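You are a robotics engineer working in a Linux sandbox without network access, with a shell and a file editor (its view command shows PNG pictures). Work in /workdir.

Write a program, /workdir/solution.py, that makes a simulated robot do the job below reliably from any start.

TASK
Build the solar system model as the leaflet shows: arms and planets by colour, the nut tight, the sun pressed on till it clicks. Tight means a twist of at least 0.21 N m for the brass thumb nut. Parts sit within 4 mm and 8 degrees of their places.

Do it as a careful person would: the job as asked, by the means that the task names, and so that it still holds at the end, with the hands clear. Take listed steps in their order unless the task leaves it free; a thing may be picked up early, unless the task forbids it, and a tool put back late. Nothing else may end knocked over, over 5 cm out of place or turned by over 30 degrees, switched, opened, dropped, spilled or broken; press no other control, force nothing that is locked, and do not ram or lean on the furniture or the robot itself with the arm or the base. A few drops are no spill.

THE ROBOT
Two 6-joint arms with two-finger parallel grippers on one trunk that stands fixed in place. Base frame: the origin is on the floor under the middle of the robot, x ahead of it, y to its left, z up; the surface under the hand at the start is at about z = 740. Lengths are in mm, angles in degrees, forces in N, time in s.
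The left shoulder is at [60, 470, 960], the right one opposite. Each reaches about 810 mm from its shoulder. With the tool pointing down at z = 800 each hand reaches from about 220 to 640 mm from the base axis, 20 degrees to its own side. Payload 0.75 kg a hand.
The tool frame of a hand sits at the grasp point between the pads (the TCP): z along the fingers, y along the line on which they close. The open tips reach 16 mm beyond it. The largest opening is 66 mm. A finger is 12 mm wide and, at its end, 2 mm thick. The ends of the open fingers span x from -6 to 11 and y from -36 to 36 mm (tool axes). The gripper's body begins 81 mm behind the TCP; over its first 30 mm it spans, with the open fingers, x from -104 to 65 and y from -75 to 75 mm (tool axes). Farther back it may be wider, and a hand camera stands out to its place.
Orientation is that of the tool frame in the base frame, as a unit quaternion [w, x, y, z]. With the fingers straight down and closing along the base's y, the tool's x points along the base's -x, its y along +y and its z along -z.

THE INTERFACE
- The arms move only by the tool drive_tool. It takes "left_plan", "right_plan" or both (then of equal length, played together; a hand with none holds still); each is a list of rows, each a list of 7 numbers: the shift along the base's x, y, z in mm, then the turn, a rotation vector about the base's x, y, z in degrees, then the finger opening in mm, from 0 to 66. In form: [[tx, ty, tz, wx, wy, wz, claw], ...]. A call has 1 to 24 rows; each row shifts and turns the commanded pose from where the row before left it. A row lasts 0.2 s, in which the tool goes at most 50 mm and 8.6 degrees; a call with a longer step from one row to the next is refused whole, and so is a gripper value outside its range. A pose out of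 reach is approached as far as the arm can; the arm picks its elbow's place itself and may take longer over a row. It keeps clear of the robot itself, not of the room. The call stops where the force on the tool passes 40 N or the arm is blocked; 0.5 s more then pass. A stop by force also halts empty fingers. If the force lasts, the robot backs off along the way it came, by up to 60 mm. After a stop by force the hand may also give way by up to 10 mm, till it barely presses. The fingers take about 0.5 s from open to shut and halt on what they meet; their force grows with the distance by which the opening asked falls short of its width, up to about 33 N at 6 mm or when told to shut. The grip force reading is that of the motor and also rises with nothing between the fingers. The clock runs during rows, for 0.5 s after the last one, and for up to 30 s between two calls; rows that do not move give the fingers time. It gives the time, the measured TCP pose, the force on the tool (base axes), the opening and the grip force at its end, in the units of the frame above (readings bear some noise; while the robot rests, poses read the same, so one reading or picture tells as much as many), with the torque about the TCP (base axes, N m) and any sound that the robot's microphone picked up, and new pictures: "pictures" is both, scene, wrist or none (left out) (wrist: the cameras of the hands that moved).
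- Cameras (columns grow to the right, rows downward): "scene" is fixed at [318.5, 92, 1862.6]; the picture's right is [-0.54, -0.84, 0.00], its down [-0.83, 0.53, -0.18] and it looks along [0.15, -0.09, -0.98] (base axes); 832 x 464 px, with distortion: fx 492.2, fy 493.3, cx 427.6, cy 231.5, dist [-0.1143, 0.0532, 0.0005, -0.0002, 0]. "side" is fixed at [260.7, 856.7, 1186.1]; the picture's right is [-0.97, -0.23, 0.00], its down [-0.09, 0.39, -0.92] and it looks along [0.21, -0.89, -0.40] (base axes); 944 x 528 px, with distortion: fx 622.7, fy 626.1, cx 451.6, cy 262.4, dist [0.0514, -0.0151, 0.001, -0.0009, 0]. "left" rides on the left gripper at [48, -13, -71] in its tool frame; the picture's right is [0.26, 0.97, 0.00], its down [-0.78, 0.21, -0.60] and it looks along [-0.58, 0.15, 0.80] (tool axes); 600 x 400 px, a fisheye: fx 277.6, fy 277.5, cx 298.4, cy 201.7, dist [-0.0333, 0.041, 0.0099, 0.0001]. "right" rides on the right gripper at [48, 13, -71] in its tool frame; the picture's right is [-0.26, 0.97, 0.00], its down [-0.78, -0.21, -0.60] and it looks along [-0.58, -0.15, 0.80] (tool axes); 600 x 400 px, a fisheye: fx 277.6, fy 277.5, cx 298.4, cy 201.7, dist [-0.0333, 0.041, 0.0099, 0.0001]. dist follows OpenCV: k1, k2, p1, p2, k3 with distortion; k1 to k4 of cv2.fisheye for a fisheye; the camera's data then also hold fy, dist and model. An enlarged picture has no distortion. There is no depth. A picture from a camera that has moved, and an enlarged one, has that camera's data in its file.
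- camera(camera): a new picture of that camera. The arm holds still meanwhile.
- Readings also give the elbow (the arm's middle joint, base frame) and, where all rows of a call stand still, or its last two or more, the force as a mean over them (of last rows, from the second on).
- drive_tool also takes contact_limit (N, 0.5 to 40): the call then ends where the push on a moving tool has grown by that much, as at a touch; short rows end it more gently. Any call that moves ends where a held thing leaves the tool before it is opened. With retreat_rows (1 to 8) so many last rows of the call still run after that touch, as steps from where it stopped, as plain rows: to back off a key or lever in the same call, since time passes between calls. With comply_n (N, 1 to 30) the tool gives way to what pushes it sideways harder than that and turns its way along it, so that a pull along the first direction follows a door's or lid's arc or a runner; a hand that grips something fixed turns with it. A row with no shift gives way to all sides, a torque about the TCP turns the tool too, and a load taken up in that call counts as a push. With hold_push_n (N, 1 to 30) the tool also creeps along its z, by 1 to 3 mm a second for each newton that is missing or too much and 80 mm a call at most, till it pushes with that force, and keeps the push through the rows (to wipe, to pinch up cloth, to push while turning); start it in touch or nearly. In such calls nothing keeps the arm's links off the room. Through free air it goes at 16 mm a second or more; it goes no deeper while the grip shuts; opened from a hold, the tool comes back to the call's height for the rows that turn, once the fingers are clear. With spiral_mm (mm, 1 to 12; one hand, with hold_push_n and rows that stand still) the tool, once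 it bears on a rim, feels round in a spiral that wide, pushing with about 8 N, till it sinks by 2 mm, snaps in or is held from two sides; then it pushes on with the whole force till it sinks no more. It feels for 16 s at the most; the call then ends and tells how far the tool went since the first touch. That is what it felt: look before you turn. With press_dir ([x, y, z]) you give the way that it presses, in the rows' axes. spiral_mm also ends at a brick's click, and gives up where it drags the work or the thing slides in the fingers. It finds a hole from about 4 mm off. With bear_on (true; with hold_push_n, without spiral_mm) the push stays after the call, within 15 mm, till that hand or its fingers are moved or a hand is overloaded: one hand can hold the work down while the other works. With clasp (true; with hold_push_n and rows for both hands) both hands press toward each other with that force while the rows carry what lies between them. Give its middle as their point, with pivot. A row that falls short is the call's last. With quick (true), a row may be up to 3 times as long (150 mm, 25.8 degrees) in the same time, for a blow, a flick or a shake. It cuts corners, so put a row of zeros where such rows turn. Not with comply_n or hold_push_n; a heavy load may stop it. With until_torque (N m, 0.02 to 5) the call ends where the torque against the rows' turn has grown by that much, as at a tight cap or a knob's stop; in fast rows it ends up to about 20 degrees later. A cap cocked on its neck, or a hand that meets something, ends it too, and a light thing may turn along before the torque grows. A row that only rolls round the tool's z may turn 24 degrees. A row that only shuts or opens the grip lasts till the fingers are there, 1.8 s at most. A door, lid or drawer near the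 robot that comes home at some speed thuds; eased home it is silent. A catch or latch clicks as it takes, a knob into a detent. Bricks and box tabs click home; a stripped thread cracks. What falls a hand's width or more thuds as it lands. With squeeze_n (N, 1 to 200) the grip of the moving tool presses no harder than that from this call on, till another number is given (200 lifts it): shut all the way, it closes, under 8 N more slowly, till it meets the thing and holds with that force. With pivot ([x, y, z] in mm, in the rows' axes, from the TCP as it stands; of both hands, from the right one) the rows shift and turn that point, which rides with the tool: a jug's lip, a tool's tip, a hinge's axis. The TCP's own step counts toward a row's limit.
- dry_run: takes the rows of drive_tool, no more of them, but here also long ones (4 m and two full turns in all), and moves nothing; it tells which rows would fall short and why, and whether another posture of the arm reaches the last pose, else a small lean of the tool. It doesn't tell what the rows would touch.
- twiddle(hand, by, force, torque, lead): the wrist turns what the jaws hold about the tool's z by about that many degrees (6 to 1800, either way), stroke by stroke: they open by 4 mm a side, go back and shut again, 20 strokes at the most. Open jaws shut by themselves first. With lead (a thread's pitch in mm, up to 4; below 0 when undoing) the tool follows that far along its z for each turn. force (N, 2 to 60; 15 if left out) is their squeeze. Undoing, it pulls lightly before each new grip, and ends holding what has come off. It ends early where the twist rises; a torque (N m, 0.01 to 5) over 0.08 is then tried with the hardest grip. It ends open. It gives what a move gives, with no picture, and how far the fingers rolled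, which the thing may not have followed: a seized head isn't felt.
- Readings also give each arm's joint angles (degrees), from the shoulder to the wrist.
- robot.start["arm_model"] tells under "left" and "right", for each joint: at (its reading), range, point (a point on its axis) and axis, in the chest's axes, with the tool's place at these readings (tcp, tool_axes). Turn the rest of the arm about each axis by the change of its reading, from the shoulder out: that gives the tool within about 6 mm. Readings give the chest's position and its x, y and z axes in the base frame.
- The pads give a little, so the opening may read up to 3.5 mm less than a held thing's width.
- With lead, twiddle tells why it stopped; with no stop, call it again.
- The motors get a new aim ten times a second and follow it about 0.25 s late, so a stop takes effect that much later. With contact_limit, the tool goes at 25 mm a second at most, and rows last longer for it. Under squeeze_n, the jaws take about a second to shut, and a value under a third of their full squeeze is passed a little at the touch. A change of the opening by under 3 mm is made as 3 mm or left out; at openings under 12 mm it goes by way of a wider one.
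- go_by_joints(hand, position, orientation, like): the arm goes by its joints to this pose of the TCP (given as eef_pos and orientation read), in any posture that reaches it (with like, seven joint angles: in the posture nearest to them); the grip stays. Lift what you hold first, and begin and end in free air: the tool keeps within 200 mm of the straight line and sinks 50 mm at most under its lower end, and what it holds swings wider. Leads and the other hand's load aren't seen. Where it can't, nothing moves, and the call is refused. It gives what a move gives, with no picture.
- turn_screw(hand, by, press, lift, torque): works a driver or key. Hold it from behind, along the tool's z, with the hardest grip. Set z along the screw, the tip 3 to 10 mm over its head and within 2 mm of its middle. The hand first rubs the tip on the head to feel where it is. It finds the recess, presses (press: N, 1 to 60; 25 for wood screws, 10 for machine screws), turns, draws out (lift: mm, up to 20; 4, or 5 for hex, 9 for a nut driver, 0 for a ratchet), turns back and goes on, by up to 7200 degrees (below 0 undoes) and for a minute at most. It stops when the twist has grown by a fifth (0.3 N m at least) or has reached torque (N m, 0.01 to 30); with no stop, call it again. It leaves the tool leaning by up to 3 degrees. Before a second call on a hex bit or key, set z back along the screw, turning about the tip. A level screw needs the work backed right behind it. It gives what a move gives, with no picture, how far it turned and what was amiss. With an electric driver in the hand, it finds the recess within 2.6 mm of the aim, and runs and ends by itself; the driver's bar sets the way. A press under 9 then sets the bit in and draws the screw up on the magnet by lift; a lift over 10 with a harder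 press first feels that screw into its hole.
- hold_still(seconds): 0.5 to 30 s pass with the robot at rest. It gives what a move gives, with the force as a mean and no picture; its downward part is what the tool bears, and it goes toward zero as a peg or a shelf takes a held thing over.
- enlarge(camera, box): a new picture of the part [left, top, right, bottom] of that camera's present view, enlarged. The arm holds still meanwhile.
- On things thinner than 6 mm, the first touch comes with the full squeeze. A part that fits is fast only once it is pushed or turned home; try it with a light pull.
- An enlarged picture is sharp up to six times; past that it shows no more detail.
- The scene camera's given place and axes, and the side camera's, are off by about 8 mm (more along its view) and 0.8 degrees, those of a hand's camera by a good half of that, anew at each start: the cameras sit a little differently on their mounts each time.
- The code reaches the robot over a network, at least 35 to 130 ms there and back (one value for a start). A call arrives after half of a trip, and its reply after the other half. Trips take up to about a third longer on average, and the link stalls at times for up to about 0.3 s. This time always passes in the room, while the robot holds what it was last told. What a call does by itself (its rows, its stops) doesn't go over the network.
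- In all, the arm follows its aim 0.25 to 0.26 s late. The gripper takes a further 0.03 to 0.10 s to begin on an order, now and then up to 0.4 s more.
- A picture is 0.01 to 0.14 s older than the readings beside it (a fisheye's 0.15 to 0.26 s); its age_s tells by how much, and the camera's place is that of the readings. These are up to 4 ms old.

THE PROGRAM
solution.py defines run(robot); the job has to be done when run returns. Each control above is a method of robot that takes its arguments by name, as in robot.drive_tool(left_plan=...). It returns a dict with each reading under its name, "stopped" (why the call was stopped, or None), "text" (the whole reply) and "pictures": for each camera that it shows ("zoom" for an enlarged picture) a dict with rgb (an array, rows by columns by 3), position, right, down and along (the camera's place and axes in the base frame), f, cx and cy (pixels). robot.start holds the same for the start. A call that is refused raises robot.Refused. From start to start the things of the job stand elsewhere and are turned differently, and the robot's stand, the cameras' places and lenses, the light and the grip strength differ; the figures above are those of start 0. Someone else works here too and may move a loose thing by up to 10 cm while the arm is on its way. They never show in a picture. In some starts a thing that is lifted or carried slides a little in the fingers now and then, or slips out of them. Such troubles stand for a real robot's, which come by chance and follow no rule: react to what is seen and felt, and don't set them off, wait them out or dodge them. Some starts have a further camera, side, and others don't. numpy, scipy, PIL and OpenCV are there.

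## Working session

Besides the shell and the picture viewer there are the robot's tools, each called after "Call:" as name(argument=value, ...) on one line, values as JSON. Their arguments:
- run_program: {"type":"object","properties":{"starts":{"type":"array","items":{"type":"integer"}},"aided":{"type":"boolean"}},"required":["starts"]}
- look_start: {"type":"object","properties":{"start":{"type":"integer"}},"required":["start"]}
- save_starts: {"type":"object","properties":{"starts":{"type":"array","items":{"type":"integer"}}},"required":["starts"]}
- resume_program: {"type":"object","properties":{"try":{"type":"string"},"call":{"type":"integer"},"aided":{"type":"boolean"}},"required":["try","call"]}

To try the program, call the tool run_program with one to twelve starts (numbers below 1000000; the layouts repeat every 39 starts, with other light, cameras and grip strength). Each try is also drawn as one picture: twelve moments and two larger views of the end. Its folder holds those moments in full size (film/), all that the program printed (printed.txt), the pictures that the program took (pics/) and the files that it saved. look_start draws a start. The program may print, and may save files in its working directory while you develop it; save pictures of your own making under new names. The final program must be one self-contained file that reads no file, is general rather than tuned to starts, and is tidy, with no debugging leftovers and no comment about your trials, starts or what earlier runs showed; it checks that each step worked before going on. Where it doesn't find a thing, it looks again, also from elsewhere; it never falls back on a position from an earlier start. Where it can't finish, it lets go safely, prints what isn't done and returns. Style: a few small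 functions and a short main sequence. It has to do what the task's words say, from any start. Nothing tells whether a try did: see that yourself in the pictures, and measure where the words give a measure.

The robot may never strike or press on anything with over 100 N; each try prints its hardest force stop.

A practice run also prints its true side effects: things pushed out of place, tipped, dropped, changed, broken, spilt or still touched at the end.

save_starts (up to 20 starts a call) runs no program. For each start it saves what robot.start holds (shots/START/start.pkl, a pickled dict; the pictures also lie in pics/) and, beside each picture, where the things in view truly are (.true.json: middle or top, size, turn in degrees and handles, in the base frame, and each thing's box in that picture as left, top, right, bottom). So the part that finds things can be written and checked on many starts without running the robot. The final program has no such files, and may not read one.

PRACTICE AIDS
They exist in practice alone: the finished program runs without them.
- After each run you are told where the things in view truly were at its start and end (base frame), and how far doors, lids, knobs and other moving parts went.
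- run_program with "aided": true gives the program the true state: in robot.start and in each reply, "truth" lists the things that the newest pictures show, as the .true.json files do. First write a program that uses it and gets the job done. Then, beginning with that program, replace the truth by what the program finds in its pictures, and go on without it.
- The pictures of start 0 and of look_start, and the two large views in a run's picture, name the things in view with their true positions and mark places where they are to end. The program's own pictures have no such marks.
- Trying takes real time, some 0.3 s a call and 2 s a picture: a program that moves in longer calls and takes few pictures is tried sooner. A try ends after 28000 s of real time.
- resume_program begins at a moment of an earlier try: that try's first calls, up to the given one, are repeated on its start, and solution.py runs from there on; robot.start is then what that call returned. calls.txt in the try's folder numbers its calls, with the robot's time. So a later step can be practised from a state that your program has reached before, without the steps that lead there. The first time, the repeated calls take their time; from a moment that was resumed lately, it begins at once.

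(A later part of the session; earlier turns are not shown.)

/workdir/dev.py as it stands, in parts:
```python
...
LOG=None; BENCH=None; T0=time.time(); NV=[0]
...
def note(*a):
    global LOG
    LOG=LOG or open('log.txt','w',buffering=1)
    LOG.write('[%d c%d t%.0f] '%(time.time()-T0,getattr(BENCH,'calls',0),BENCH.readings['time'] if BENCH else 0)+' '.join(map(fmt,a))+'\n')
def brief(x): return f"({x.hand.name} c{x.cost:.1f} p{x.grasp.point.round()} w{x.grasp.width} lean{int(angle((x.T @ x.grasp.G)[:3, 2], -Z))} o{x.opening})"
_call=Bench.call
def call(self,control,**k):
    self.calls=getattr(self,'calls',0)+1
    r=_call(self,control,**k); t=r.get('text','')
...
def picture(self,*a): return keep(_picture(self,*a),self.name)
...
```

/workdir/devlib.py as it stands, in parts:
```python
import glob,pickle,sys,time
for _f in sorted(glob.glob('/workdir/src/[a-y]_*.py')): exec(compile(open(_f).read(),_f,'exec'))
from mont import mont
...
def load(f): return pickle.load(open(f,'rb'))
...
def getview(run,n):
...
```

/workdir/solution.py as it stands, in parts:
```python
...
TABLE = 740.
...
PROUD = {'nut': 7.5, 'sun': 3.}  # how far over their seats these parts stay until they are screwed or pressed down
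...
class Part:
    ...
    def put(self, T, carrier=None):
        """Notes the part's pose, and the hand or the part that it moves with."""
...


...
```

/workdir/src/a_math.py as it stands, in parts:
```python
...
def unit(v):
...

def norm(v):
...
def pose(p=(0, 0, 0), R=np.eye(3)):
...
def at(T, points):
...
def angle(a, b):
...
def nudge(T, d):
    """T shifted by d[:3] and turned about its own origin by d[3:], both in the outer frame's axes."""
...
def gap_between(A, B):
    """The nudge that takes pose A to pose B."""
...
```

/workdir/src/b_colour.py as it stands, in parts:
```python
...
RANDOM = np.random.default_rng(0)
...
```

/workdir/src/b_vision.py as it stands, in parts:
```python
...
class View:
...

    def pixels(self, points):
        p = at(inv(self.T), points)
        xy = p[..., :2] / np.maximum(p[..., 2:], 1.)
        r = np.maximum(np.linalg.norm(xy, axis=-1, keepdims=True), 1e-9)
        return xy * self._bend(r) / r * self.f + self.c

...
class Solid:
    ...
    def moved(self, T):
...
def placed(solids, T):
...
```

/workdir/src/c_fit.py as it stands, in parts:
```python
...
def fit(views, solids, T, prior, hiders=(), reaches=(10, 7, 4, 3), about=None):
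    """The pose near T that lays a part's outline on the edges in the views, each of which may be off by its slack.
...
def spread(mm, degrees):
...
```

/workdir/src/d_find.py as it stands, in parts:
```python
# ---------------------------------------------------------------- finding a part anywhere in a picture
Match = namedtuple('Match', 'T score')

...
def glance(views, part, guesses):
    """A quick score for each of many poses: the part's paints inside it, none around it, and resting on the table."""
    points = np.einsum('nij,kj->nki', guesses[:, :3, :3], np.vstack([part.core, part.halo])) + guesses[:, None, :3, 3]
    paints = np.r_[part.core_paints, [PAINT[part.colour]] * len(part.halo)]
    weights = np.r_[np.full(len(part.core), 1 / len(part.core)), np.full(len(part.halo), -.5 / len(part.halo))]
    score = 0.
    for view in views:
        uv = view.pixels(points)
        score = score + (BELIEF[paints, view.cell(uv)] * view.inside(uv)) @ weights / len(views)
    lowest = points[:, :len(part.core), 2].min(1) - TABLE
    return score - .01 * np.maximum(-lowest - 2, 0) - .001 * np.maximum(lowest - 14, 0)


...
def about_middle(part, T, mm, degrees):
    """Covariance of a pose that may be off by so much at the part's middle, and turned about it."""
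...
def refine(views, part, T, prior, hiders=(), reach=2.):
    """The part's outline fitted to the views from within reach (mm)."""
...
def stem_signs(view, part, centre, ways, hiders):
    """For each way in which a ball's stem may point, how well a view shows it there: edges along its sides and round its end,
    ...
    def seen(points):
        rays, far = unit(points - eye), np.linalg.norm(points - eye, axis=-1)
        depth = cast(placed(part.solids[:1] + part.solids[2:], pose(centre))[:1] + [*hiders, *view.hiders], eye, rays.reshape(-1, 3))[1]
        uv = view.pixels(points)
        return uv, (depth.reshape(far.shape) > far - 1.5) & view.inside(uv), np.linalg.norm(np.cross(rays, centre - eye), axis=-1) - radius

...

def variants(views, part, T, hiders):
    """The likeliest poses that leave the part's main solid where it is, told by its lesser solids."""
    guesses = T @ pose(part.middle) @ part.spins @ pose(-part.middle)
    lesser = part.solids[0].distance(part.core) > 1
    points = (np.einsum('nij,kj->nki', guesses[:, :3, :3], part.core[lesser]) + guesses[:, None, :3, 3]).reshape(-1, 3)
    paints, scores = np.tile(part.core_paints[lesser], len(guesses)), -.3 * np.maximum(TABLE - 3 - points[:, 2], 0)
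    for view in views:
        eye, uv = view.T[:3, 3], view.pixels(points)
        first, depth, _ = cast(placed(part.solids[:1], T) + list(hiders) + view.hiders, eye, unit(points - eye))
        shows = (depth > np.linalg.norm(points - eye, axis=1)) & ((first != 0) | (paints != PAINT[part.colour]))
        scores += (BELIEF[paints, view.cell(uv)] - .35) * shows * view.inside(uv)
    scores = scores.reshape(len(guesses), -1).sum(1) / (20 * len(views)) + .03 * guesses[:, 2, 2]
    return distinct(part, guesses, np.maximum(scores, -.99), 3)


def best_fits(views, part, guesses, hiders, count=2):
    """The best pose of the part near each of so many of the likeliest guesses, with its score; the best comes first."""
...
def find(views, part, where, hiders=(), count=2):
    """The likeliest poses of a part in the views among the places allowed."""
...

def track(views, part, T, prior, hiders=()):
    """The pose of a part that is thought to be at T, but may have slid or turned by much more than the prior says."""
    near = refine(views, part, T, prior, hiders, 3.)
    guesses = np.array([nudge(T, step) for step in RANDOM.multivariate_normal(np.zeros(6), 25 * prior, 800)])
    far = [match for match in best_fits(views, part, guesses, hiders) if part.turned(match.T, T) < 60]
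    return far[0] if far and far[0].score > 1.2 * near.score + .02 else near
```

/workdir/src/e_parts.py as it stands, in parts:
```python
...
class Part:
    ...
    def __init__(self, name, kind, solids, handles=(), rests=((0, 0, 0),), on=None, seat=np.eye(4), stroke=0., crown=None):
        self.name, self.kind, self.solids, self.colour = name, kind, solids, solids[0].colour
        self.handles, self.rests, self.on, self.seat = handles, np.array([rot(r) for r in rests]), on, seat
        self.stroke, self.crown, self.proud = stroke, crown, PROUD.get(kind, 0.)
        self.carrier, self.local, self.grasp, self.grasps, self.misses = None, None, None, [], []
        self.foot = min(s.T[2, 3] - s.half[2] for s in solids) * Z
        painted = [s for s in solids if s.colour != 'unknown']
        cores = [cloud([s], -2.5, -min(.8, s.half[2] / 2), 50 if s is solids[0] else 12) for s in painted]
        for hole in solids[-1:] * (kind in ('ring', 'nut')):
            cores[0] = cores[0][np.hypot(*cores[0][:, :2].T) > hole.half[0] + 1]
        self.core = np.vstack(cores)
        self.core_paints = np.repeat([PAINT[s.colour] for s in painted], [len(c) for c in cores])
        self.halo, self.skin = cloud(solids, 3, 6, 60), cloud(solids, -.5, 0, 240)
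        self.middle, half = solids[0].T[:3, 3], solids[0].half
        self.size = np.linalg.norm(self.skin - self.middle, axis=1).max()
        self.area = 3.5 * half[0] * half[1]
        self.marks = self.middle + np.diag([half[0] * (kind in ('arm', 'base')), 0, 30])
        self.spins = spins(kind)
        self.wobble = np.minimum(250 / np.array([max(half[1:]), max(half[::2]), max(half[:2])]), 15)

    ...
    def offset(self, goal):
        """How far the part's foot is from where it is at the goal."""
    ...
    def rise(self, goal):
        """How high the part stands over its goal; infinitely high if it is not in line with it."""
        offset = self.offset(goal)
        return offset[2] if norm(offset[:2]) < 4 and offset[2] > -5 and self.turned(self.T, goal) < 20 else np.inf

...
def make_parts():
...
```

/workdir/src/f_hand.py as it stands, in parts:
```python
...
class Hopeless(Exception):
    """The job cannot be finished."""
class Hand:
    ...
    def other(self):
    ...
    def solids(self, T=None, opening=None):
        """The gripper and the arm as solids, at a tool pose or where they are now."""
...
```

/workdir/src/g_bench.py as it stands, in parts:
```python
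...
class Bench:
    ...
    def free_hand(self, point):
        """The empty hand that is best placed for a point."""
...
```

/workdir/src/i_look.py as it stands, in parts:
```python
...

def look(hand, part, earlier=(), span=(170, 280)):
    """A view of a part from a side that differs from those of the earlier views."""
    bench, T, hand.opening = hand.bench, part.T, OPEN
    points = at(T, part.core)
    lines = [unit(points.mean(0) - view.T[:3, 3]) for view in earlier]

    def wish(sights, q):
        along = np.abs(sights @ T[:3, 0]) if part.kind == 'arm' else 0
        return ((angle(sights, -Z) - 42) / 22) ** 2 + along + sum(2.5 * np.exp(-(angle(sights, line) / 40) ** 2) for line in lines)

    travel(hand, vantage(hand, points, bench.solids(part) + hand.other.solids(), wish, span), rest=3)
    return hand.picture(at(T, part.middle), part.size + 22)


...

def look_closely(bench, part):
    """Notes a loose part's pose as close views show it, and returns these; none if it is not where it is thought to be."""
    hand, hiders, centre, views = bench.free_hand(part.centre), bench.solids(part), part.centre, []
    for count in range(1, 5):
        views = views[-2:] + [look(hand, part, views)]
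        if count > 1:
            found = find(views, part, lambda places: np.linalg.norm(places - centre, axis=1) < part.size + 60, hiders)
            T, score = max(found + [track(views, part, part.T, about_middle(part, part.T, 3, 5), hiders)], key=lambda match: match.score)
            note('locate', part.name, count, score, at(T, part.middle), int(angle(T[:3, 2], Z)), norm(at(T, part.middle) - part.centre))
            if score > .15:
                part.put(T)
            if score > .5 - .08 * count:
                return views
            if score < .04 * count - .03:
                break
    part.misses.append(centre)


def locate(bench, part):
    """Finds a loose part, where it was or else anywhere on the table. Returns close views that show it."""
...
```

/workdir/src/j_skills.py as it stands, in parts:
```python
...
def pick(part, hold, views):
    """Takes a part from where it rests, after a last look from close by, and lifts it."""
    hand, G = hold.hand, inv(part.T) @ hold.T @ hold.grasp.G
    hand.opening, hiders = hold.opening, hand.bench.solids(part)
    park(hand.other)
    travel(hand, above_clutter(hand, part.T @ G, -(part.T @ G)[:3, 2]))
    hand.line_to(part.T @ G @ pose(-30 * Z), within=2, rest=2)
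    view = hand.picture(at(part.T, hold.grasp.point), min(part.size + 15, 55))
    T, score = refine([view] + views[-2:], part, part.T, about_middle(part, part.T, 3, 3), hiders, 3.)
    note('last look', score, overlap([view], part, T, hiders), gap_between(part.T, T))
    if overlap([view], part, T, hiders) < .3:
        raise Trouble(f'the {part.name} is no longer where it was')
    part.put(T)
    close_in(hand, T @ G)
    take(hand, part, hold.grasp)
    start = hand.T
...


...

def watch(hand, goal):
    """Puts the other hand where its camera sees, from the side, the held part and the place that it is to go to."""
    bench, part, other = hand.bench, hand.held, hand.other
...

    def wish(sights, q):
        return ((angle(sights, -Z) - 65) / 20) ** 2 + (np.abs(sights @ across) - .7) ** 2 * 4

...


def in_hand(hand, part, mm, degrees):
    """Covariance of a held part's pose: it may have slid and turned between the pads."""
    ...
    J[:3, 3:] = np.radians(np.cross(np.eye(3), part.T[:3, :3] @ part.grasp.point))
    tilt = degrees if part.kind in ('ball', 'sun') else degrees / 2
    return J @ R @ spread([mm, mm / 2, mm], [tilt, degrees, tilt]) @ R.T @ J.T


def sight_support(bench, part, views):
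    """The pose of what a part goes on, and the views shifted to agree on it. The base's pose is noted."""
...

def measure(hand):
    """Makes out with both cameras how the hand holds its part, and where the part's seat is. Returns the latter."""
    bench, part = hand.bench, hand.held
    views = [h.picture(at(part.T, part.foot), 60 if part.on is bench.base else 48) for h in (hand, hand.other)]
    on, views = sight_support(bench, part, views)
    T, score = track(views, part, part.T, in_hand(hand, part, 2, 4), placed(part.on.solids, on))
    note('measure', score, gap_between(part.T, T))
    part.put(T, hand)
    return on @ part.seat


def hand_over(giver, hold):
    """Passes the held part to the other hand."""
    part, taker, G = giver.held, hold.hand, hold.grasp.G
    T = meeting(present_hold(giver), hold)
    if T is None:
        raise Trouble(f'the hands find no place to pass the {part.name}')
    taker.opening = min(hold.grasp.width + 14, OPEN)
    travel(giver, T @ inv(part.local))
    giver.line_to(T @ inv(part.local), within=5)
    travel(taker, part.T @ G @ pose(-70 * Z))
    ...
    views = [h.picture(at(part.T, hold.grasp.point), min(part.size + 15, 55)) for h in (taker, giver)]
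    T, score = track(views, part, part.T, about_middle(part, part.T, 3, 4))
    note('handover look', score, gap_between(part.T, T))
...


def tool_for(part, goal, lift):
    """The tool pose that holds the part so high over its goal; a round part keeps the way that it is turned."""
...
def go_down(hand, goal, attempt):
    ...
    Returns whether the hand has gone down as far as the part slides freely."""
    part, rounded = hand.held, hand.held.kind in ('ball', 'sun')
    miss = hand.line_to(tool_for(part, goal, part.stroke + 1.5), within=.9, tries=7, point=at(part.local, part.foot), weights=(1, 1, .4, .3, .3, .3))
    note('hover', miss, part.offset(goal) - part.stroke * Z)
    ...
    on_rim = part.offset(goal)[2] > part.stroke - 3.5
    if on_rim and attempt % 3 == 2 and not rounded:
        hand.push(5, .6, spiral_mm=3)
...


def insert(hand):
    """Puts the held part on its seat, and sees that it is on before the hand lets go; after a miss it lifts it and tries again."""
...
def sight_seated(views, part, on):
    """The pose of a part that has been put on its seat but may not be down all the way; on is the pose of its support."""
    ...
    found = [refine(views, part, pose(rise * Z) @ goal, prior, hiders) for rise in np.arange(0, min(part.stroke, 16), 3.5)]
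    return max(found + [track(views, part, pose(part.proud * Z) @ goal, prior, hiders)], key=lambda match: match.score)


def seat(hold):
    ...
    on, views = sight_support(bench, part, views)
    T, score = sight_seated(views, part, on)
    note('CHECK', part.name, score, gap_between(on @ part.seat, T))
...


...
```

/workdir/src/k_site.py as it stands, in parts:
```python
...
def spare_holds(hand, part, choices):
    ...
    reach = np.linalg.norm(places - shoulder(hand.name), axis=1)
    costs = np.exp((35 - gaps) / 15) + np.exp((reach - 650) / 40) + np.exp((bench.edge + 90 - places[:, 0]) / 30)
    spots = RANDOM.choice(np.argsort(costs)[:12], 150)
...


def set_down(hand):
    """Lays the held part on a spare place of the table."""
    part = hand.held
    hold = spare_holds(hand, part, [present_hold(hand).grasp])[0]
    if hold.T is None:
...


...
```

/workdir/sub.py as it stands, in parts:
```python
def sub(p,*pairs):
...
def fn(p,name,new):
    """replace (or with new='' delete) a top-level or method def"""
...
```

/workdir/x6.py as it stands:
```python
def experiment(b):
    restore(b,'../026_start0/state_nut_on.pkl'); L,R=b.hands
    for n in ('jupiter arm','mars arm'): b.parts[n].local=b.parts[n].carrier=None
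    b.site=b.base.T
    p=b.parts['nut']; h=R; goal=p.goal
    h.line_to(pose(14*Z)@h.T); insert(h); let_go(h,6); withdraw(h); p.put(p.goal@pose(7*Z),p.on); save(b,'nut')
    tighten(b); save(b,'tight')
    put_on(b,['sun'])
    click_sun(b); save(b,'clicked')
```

```bash
cd /workdir && cat > tmp/e.py <<'EOF'
import sys; sys.path.insert(0,'/workdir')
from sub import *
sub('d_',"Match = namedtuple('Match', 'T score')","""Match = namedtuple('Match', 'T score plain', defaults=[True])  # a pose, how well it fits, and whether a ball's stem shows plainly
WAYS = unit([(np.sqrt(1 - z * z) * np.cos(2.4 * i), np.sqrt(1 - z * z) * np.sin(2.4 * i), z) for i, z in enumerate(np.linspace(-1, 1, 2500))])""",
"placed(part.solids[:1] + part.solids[2:], pose(centre))[:1] + [*hiders, *view.hiders]","[part.solids[0].moved(pose(centre)), *hiders, *view.hiders]",
'''def variants(views''','''def aim_stem(views, part, match, hiders, expected=None):
    """A ball's match, turned so that its stem points the way that the views show; the pose expected gets the benefit of a doubt."""
    if not part.stemmed:
        return match
    T = match.T
    shifted = fit(views, part.solids, T, spread(.01, .01), hiders, (3,))[3]
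    signs = sum(stem_signs(view, part, T[:3, 3], WAYS, hiders) for view in shifted)
    odds = signs - 2 * np.maximum(TABLE - T[2, 3] + part.foot[2] * WAYS[:, 2], 0)
    if expected is not None:
        odds += 4 * np.exp(-(angle(WAYS, -expected[:3, 2]) / 18) ** 2)
    best = odds.argmax()
    lead = min(signs[best], odds[best] - odds[angle(WAYS, WAYS[best]) > 25].max())
    off = angle(WAYS[best], -T[:3, 2])
    note('stem', part.name, signs[best], lead, off)
    if off > 5:
        T = nudge(T, np.r_[0, 0, 0, off * unit(np.cross(WAYS[best], T[:3, 2]))])
        match = refine(views, part, T, about_middle(part, T, 1, 4), hiders, 1.)
    return match._replace(plain=lead > 2)


def variants(views''')
fn('d_','track','''
def track(views, part, T, prior, hiders=()):
    """The pose of a part that is thought to be at T, but may have slid or turned by much more than the prior says."""
    near = refine(views, part, T, prior, hiders, 3.)
    guesses = np.array([nudge(T, step) for step in RANDOM.multivariate_normal(np.zeros(6), 25 * prior, 800)])
    far = best_fits(views, part, guesses, hiders)[0]
    return far if far.score > 1.2 * near.score + .02 else near
''')
sub('e_',"self.stroke, self.crown, self.proud = stroke, crown, PROUD.get(kind, 0.)","self.stroke, self.crown, self.proud, self.stemmed = stroke, crown, PROUD.get(kind, 0.), kind in ('ball', 'sun')",
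"norm(offset[:2]) < 4 and","norm(offset[:2]) < 5.5 and")
fn('i_','look_closely','''
def look_closely(bench, part):
    """Notes a loose part's pose as close views show it, and returns these; none if it is not where it is thought to be."""
    hand, hiders, centre, views = bench.free_hand(part.centre), bench.solids(part), part.centre, []
    for count in range(1, 5):
        views = views[-2:] + [look(hand, part, views)]
        if count > 1:
            found = find(views, part, lambda places: np.linalg.norm(places - centre, axis=1) < part.size + 60, hiders)
            found.append(track(views, part, part.T, about_middle(part, part.T, 3, 5), hiders))
            T, score, plain = aim_stem(views, part, max(found, key=lambda match: match.score), hiders)
            note('locate', part.name, count, score, at(T, part.middle), int(angle(T[:3, 2], Z)), norm(at(T, part.middle) - part.centre))
            if score > .15:
                part.put(T)
            if score > .5 - .08 * count and (plain or count == 4):
                return views
            if score < .04 * count - .03:
                break
    part.misses.append(centre)
''')
sub('j_',"T, score = refine([view] + views[-2:]","T, score, _ = refine([view] + views[-2:]",
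"tilt = degrees if part.kind in ('ball', 'sun') else degrees / 2","tilt = degrees if part.stemmed else degrees / 2",
"T, score = track(views, part, part.T, about_middle(part, part.T, 3, 4))","T, score, _ = aim_stem(views, part, track(views, part, part.T, about_middle(part, part.T, 3, 4)), (), part.T)",
"    part, rounded = hand.held, hand.held.kind in ('ball', 'sun')\n","    part = hand.held\n","and not rounded:","and not part.stemmed:",
"T, score = sight_seated(views, part, on)","T, score, _ = sight_seated(views, part, on)",
"    return max(found + [track(views, part, pose(part.proud * Z) @ goal, prior, hiders)], key=lambda match: match.score)",
"    found.append(track(views, part, pose(part.proud * Z) @ goal, prior, hiders))\n    return aim_stem(views, part, max(found, key=lambda match: match.score), hiders, goal)",
'''def watch(hand, goal):
    """Puts the other hand where its camera sees, from the side, the held part and the place that it is to go to."""''',
'''def watch(hand, goal, earlier=()):
    """Puts the other hand where its camera sees the held part and the place that it is to go to, from a new side."""''',
"(np.abs(sights @ across) - .7) ** 2 * 4","(np.abs(sights @ across) - .7) ** 2 * 4 + sameness(sights, points, earlier)")
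fn('j_','measure','''
def measure(hand):
    """Makes out with both cameras how the hand holds its part, and where the part's seat is. Returns the latter.
    The other camera looks from further sides until a ball's stem shows plainly."""
    bench, part = hand.bench, hand.held
    target, radius = at(part.T, part.foot), 60 if part.on is bench.base else 48
    pictures = [hand.picture(target, radius)]
    for count in range(3):
        if count:
            watch(hand, tool_for(part, part.goal, 0) @ part.local, pictures)
        pictures.append(hand.other.picture(target, radius))
        on, views = sight_support(bench, part, pictures)
        hiders = placed(part.on.solids, on)
        T, score, plain = aim_stem(views, part, track(views, part, part.T, in_hand(hand, part, 2, 4), hiders), hiders, part.T)
        note('measure', score, gap_between(part.T, T))
        if plain:
            break
    part.put(T, hand)
    return on @ part.seat
''')
sub('j_','''    for view in views:
        view.hiders = view.hiders + bench.solids(on, part, on.on if part.kind == 'ring' else None)
''','''    views = [view.behind(bench.solids(on, part, on.on if part.kind == 'ring' else None)) for view in views]
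''')
sub('b_v','''    def pixels(self''','''    def behind(self, solids):
        view = copy.copy(self)
        view.hiders = self.hiders + solids
        return view

    def pixels(self''')
sub('i_','''def look(hand, part''','''def sameness(sights, points, views):
    """The cost of lines of sight to the points that are like those of earlier views."""
    return sum(2.5 * np.exp(-(angle(sights, points.mean(0) - view.T[:3, 3]) / 40) ** 2) for view in views)


def look(hand, part''',"    lines = [unit(points.mean(0) - view.T[:3, 3]) for view in earlier]\n","",
"sum(2.5 * np.exp(-(angle(sights, line) / 40) ** 2) for line in lines)","sameness(sights, points, earlier)")
sub('l_',"T, score = sight_seated","T, score, _ = sight_seated")
sub('k_',"costs = np.exp((35 - gaps) / 15) + np.exp((reach - 650) / 40) + np.exp((bench.edge + 90 - places[:, 0]) / 30)",
"costs = np.exp((35 - gaps) / 15) + np.exp((reach - 650) / 40) + np.exp((bench.edge + 90 - places[:, 0]) / 30) + (places[:, 1] / 600) ** 4")
sub('dev.py',"    LOG=LOG or open('log.txt','w',buffering=1)\n","""    LOG=LOG or open('log.txt','w',buffering=1)
    if a[0]=='TROUBLE':
        LIMIT[0]-=1
        if LIMIT[0]<0: LOG.write(f'{a}\\n'); raise Hopeless('dev limit')
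""","NV=[0]","NV=[0]; LIMIT=[40]")
EOF
python3 tmp/e.py; sed -i 's/^    b.site=b.base.T/    b.site=b.base.T; LIMIT[0]=3/' x6.py; ./mk x6.py; cat > t27.py <<'EOF'
from devlib import *
P=make_parts(); G=load('tmp/ballgroups.pkl'); C=load('tmp/ballcent.pkl')
def note(*a): print(*['%.1f'%x if isinstance(x,float) else x for x in a[1:]],end=' ')
for gi in [1,3,10,14,29,32,33,38,43,44,46,50,56,59,67]:
    run,name,ns,kind=G[gi]; p=P[name]; vs=[getview(run,n) for n in ns]; T=vs[0].parts[name]
    for v in vs: v.slack=1
    t=time.time(); m=aim_stem(vs,p,track(vs,p,T,about_middle(p,T,2,4)),(),T); print(gi,'%.2f'%m.score,m.plain,int(angle(m.T[:3,2],Z)),'t%.1f'%(time.time()-t))
EOF
./py t27.py
```

```text
stem sun 5.937553916508746 4.422161741977456 2.12340083704872
1 0.45 True 8 t0.6
stem sun 6.2445559551943735 6.2445559551943735 2.838208190136867
3 0.41 True 6 t0.7
stem earth 14.052309233977098 4.9411256400055485 19.407837829841775
10 0.23 True 26 t0.7
stem venus 3.002048925508239 3.002048925508239 2.3602895123981322
14 0.12 True 2 t0.7
stem neptune 11.769476676813118 10.377047610115739 1.2737234340389716
29 0.47 True 1 t0.7
stem uranus 13.966728634998283 8.731109268645362 12.004724850895625
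32 0.44 True 23 t0.7
stem uranus 11.441256283588121 4.793035967396065 3.778268781121304
33 0.41 True 4 t0.7
stem saturn 3.3630184426407856 0.6306031615036818 121.63825798978675
38 0.04 False 118 t0.8
stem sun 18.058180569599532 12.938028608219486 105.29848810913938
43 0.38 True 106 t0.7
stem sun 21.474490975172237 15.599338977774654 132.2467969064486
44 0.43 True 101 t0.6
stem sun 5.498665897515916 2.182195449794486 124.270383743141
46 0.23 True 128 t0.6
stem sun 3.4983413396681016 0.2844192588791885 143.3444346803174
50 0.23 False 136 t0.7
stem sun 6.298856593244136 3.34887409403495 2.6698270612506603
56 0.37 True 4 t0.6
stem sun 6.7820457309553035 3.5611559671771964 1.0211740136248812
59 0.35 True 4 t0.6
stem sun 12.433930949959057 9.35227151472365 140.33178582586163
67 0.44 True 141 t0.7
```

```bash
cd /workdir && ls && wc -l src/*.py && cat x6.py && cat dev.py
```

```text
__pycache__
dev.py
dev0.py
dev1.py
dev2.py
devlib.py
lg
mk
mont.py
pics
py
runs
shots
show.py
solution.py
src
st
start0
sub.py
t1.py
t10.py
t11.py
t12.py
t13.py
t14.py
t15.py
t16.py
t17.py
t18.py
t19.py
t2.py
t20.py
t21.py
t22.py
t23.py
t24.py
t25.py
t26.py
t27.py
t3.py
t4.py
t5.py
t6.py
t7.py
t8.py
t9.py
tmp
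truth.py
x1.py
x2.py
x3.py
x4.py
x5.py
x6.py
x7.py
x8.py
   134 src/a_math.py
    58 src/b_colour.py
   228 src/b_vision.py
    81 src/c_fit.py
   205 src/d_find.py
   130 src/e_parts.py
   251 src/f_hand.py
    56 src/g_bench.py
   224 src/h_plan.py
   208 src/i_look.py
   288 src/j_skills.py
   124 src/k_site.py
   112 src/l_nut.py
    96 src/m_main.py
  2195 total
def experiment(b):
    restore(b,'../026_start0/state_nut_on.pkl'); L,R=b.hands
    for n in ('jupiter arm','mars arm'): b.parts[n].local=b.parts[n].carrier=None
    b.site=b.base.T; LIMIT[0]=3
    p=b.parts['nut']; h=R; goal=p.goal
    h.line_to(pose(14*Z)@h.T); insert(h); let_go(h,6); withdraw(h); p.put(p.goal@pose(7*Z),p.on); save(b,'nut')
    tighten(b); save(b,'tight')
    put_on(b,['sun'])
    click_sun(b); save(b,'clicked')


# ---------------------------------------------------------------- dev
import sys, pickle, time, os, traceback
np.set_printoptions(precision=1,suppress=True,linewidth=200)
LOG=None; BENCH=None; T0=time.time(); NV=[0]; LIMIT=[40]
def fmt(x):
    if isinstance(x,(float,np.floating)): return '%.2f'%x
    return str(x)
def note(*a):
    global LOG
    LOG=LOG or open('log.txt','w',buffering=1)
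    if a[0]=='TROUBLE':
        LIMIT[0]-=1
        if LIMIT[0]<0: LOG.write(f'{a}\n'); raise Hopeless('dev limit')
    LOG.write('[%d c%d t%.0f] '%(time.time()-T0,getattr(BENCH,'calls',0),BENCH.readings['time'] if BENCH else 0)+' '.join(map(fmt,a))+'\n')
def brief(x): return f"({x.hand.name} c{x.cost:.1f} p{x.grasp.point.round()} w{x.grasp.width} lean{int(angle((x.T @ x.grasp.G)[:3, 2], -Z))} o{x.opening})"
_call=Bench.call
def call(self,control,**k):
    self.calls=getattr(self,'calls',0)+1
    r=_call(self,control,**k); t=r.get('text','')
    odd=[l for l in t.split('\n') if l and not l.startswith(('time','left','right','chest','stops so far'))]
    if control not in('enlarge','camera') and (r.get('stopped') or odd): note('REPLY',control,r.get('stopped'),' | '.join(odd)[:330])
    return r
Bench.call=call
_swing=Hand.swing
def swing(self,stations,mm=40.,rest=0,**k):
    q0,s0=self.joints(),self.slack.copy(); r=_swing(self,stations,mm,rest,**k)
    if len(stations):
        with open('swings.pkl','ab') as f: pickle.dump((self.name,q0,s0,np.array(stations),self.joints(),mm,rest,self.bench.calls,r['time']),f)
    return r
Hand.swing=swing
_picture=Hand.picture
def keep(v,name='scene'):
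    v.n=NV[0]; NV[0]+=1
    d=dict(v.__dict__); d['rgb']=np.clip(v.rgb+.5,0,255).astype(np.uint8); d.pop('cells'); d['hiders']=[s.__dict__ for s in v.hiders]
    d['parts']={n:p.T for n,p in BENCH.parts.items() if p.local is not None}; d['hand']=name; d['tools']={h.name:h.T for h in BENCH.hands}
    d['rgb']=cv2.imencode('.jpg',d['rgb'][...,::-1],[1,95])[1]; d['carriers']={n:p.carrier.name for n,p in BENCH.parts.items() if p.carrier}
    pickle.dump(d,open(f'v{v.n:03d}.pkl','wb')); note('pic',v.n,d['hand']); return v
def picture(self,*a): return keep(_picture(self,*a),self.name)
Hand.picture=picture
def save(b,tag):
    name=lambda c:None if c is None else c.name
    tag=tag.replace(' ','_')
    pickle.dump(dict(time=b.readings['time'],q=[h.joints() for h in b.hands],slack=[h.slack for h in b.hands],edge=b.edge,space=b.space,site=b.site,hands={h.name:(h.flaws,h.cast,h.opening,name(h.held)) for h in b.hands},
        parts={n:(name(p.carrier),p.local,tuple(p.grasp) if getattr(p,'grasp',None) else None) for n,p in b.parts.items()}),open(f'state_{tag}.pkl','wb')); note('STATE',tag)
def restore(b,f):
    d=pickle.load(open(f,'rb')); b.edge=d['edge']; b.space=d.get('space'); b.site=d.get('site'); al={**b.parts,**{h.name:h for h in b.hands},None:None}
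    for h in b.hands: fl,h.cast,h.opening,held=d['hands'][h.name]; h.set_flaws(fl); h.held=al[held]
    for n,(c,l,g) in d['parts'].items(): p=b.parts[n]; p.carrier,p.local,p.grasp=al[c],l,Grasp(*g) if g else None
def resume(b):
    import glob
    for f in sorted(glob.glob('../*/state_*.pkl'))[::-1]:
        d=pickle.load(open(f,'rb'))
        if abs(d.get('time',-9)-b.readings['time'])<3 and np.abs(np.array(d['q'])-[h.joints() for h in b.hands]).max()<3:
            restore(b,f); note('RESUMED',f)
            for h,s in zip(b.hands,d['slack']): h.slack=s
            return True
def run(robot):
    global BENCH
    BENCH=Bench(robot)
    try: experiment(BENCH)
    except Hopeless as e: note('HOPELESS',e); print('HOPELESS',e)
    except Exception: note(traceback.format_exc()); print("EXC")
    import resource; note('cpu',time.process_time(),'rss',resource.getrusage(0).ru_maxrss//1000)
```

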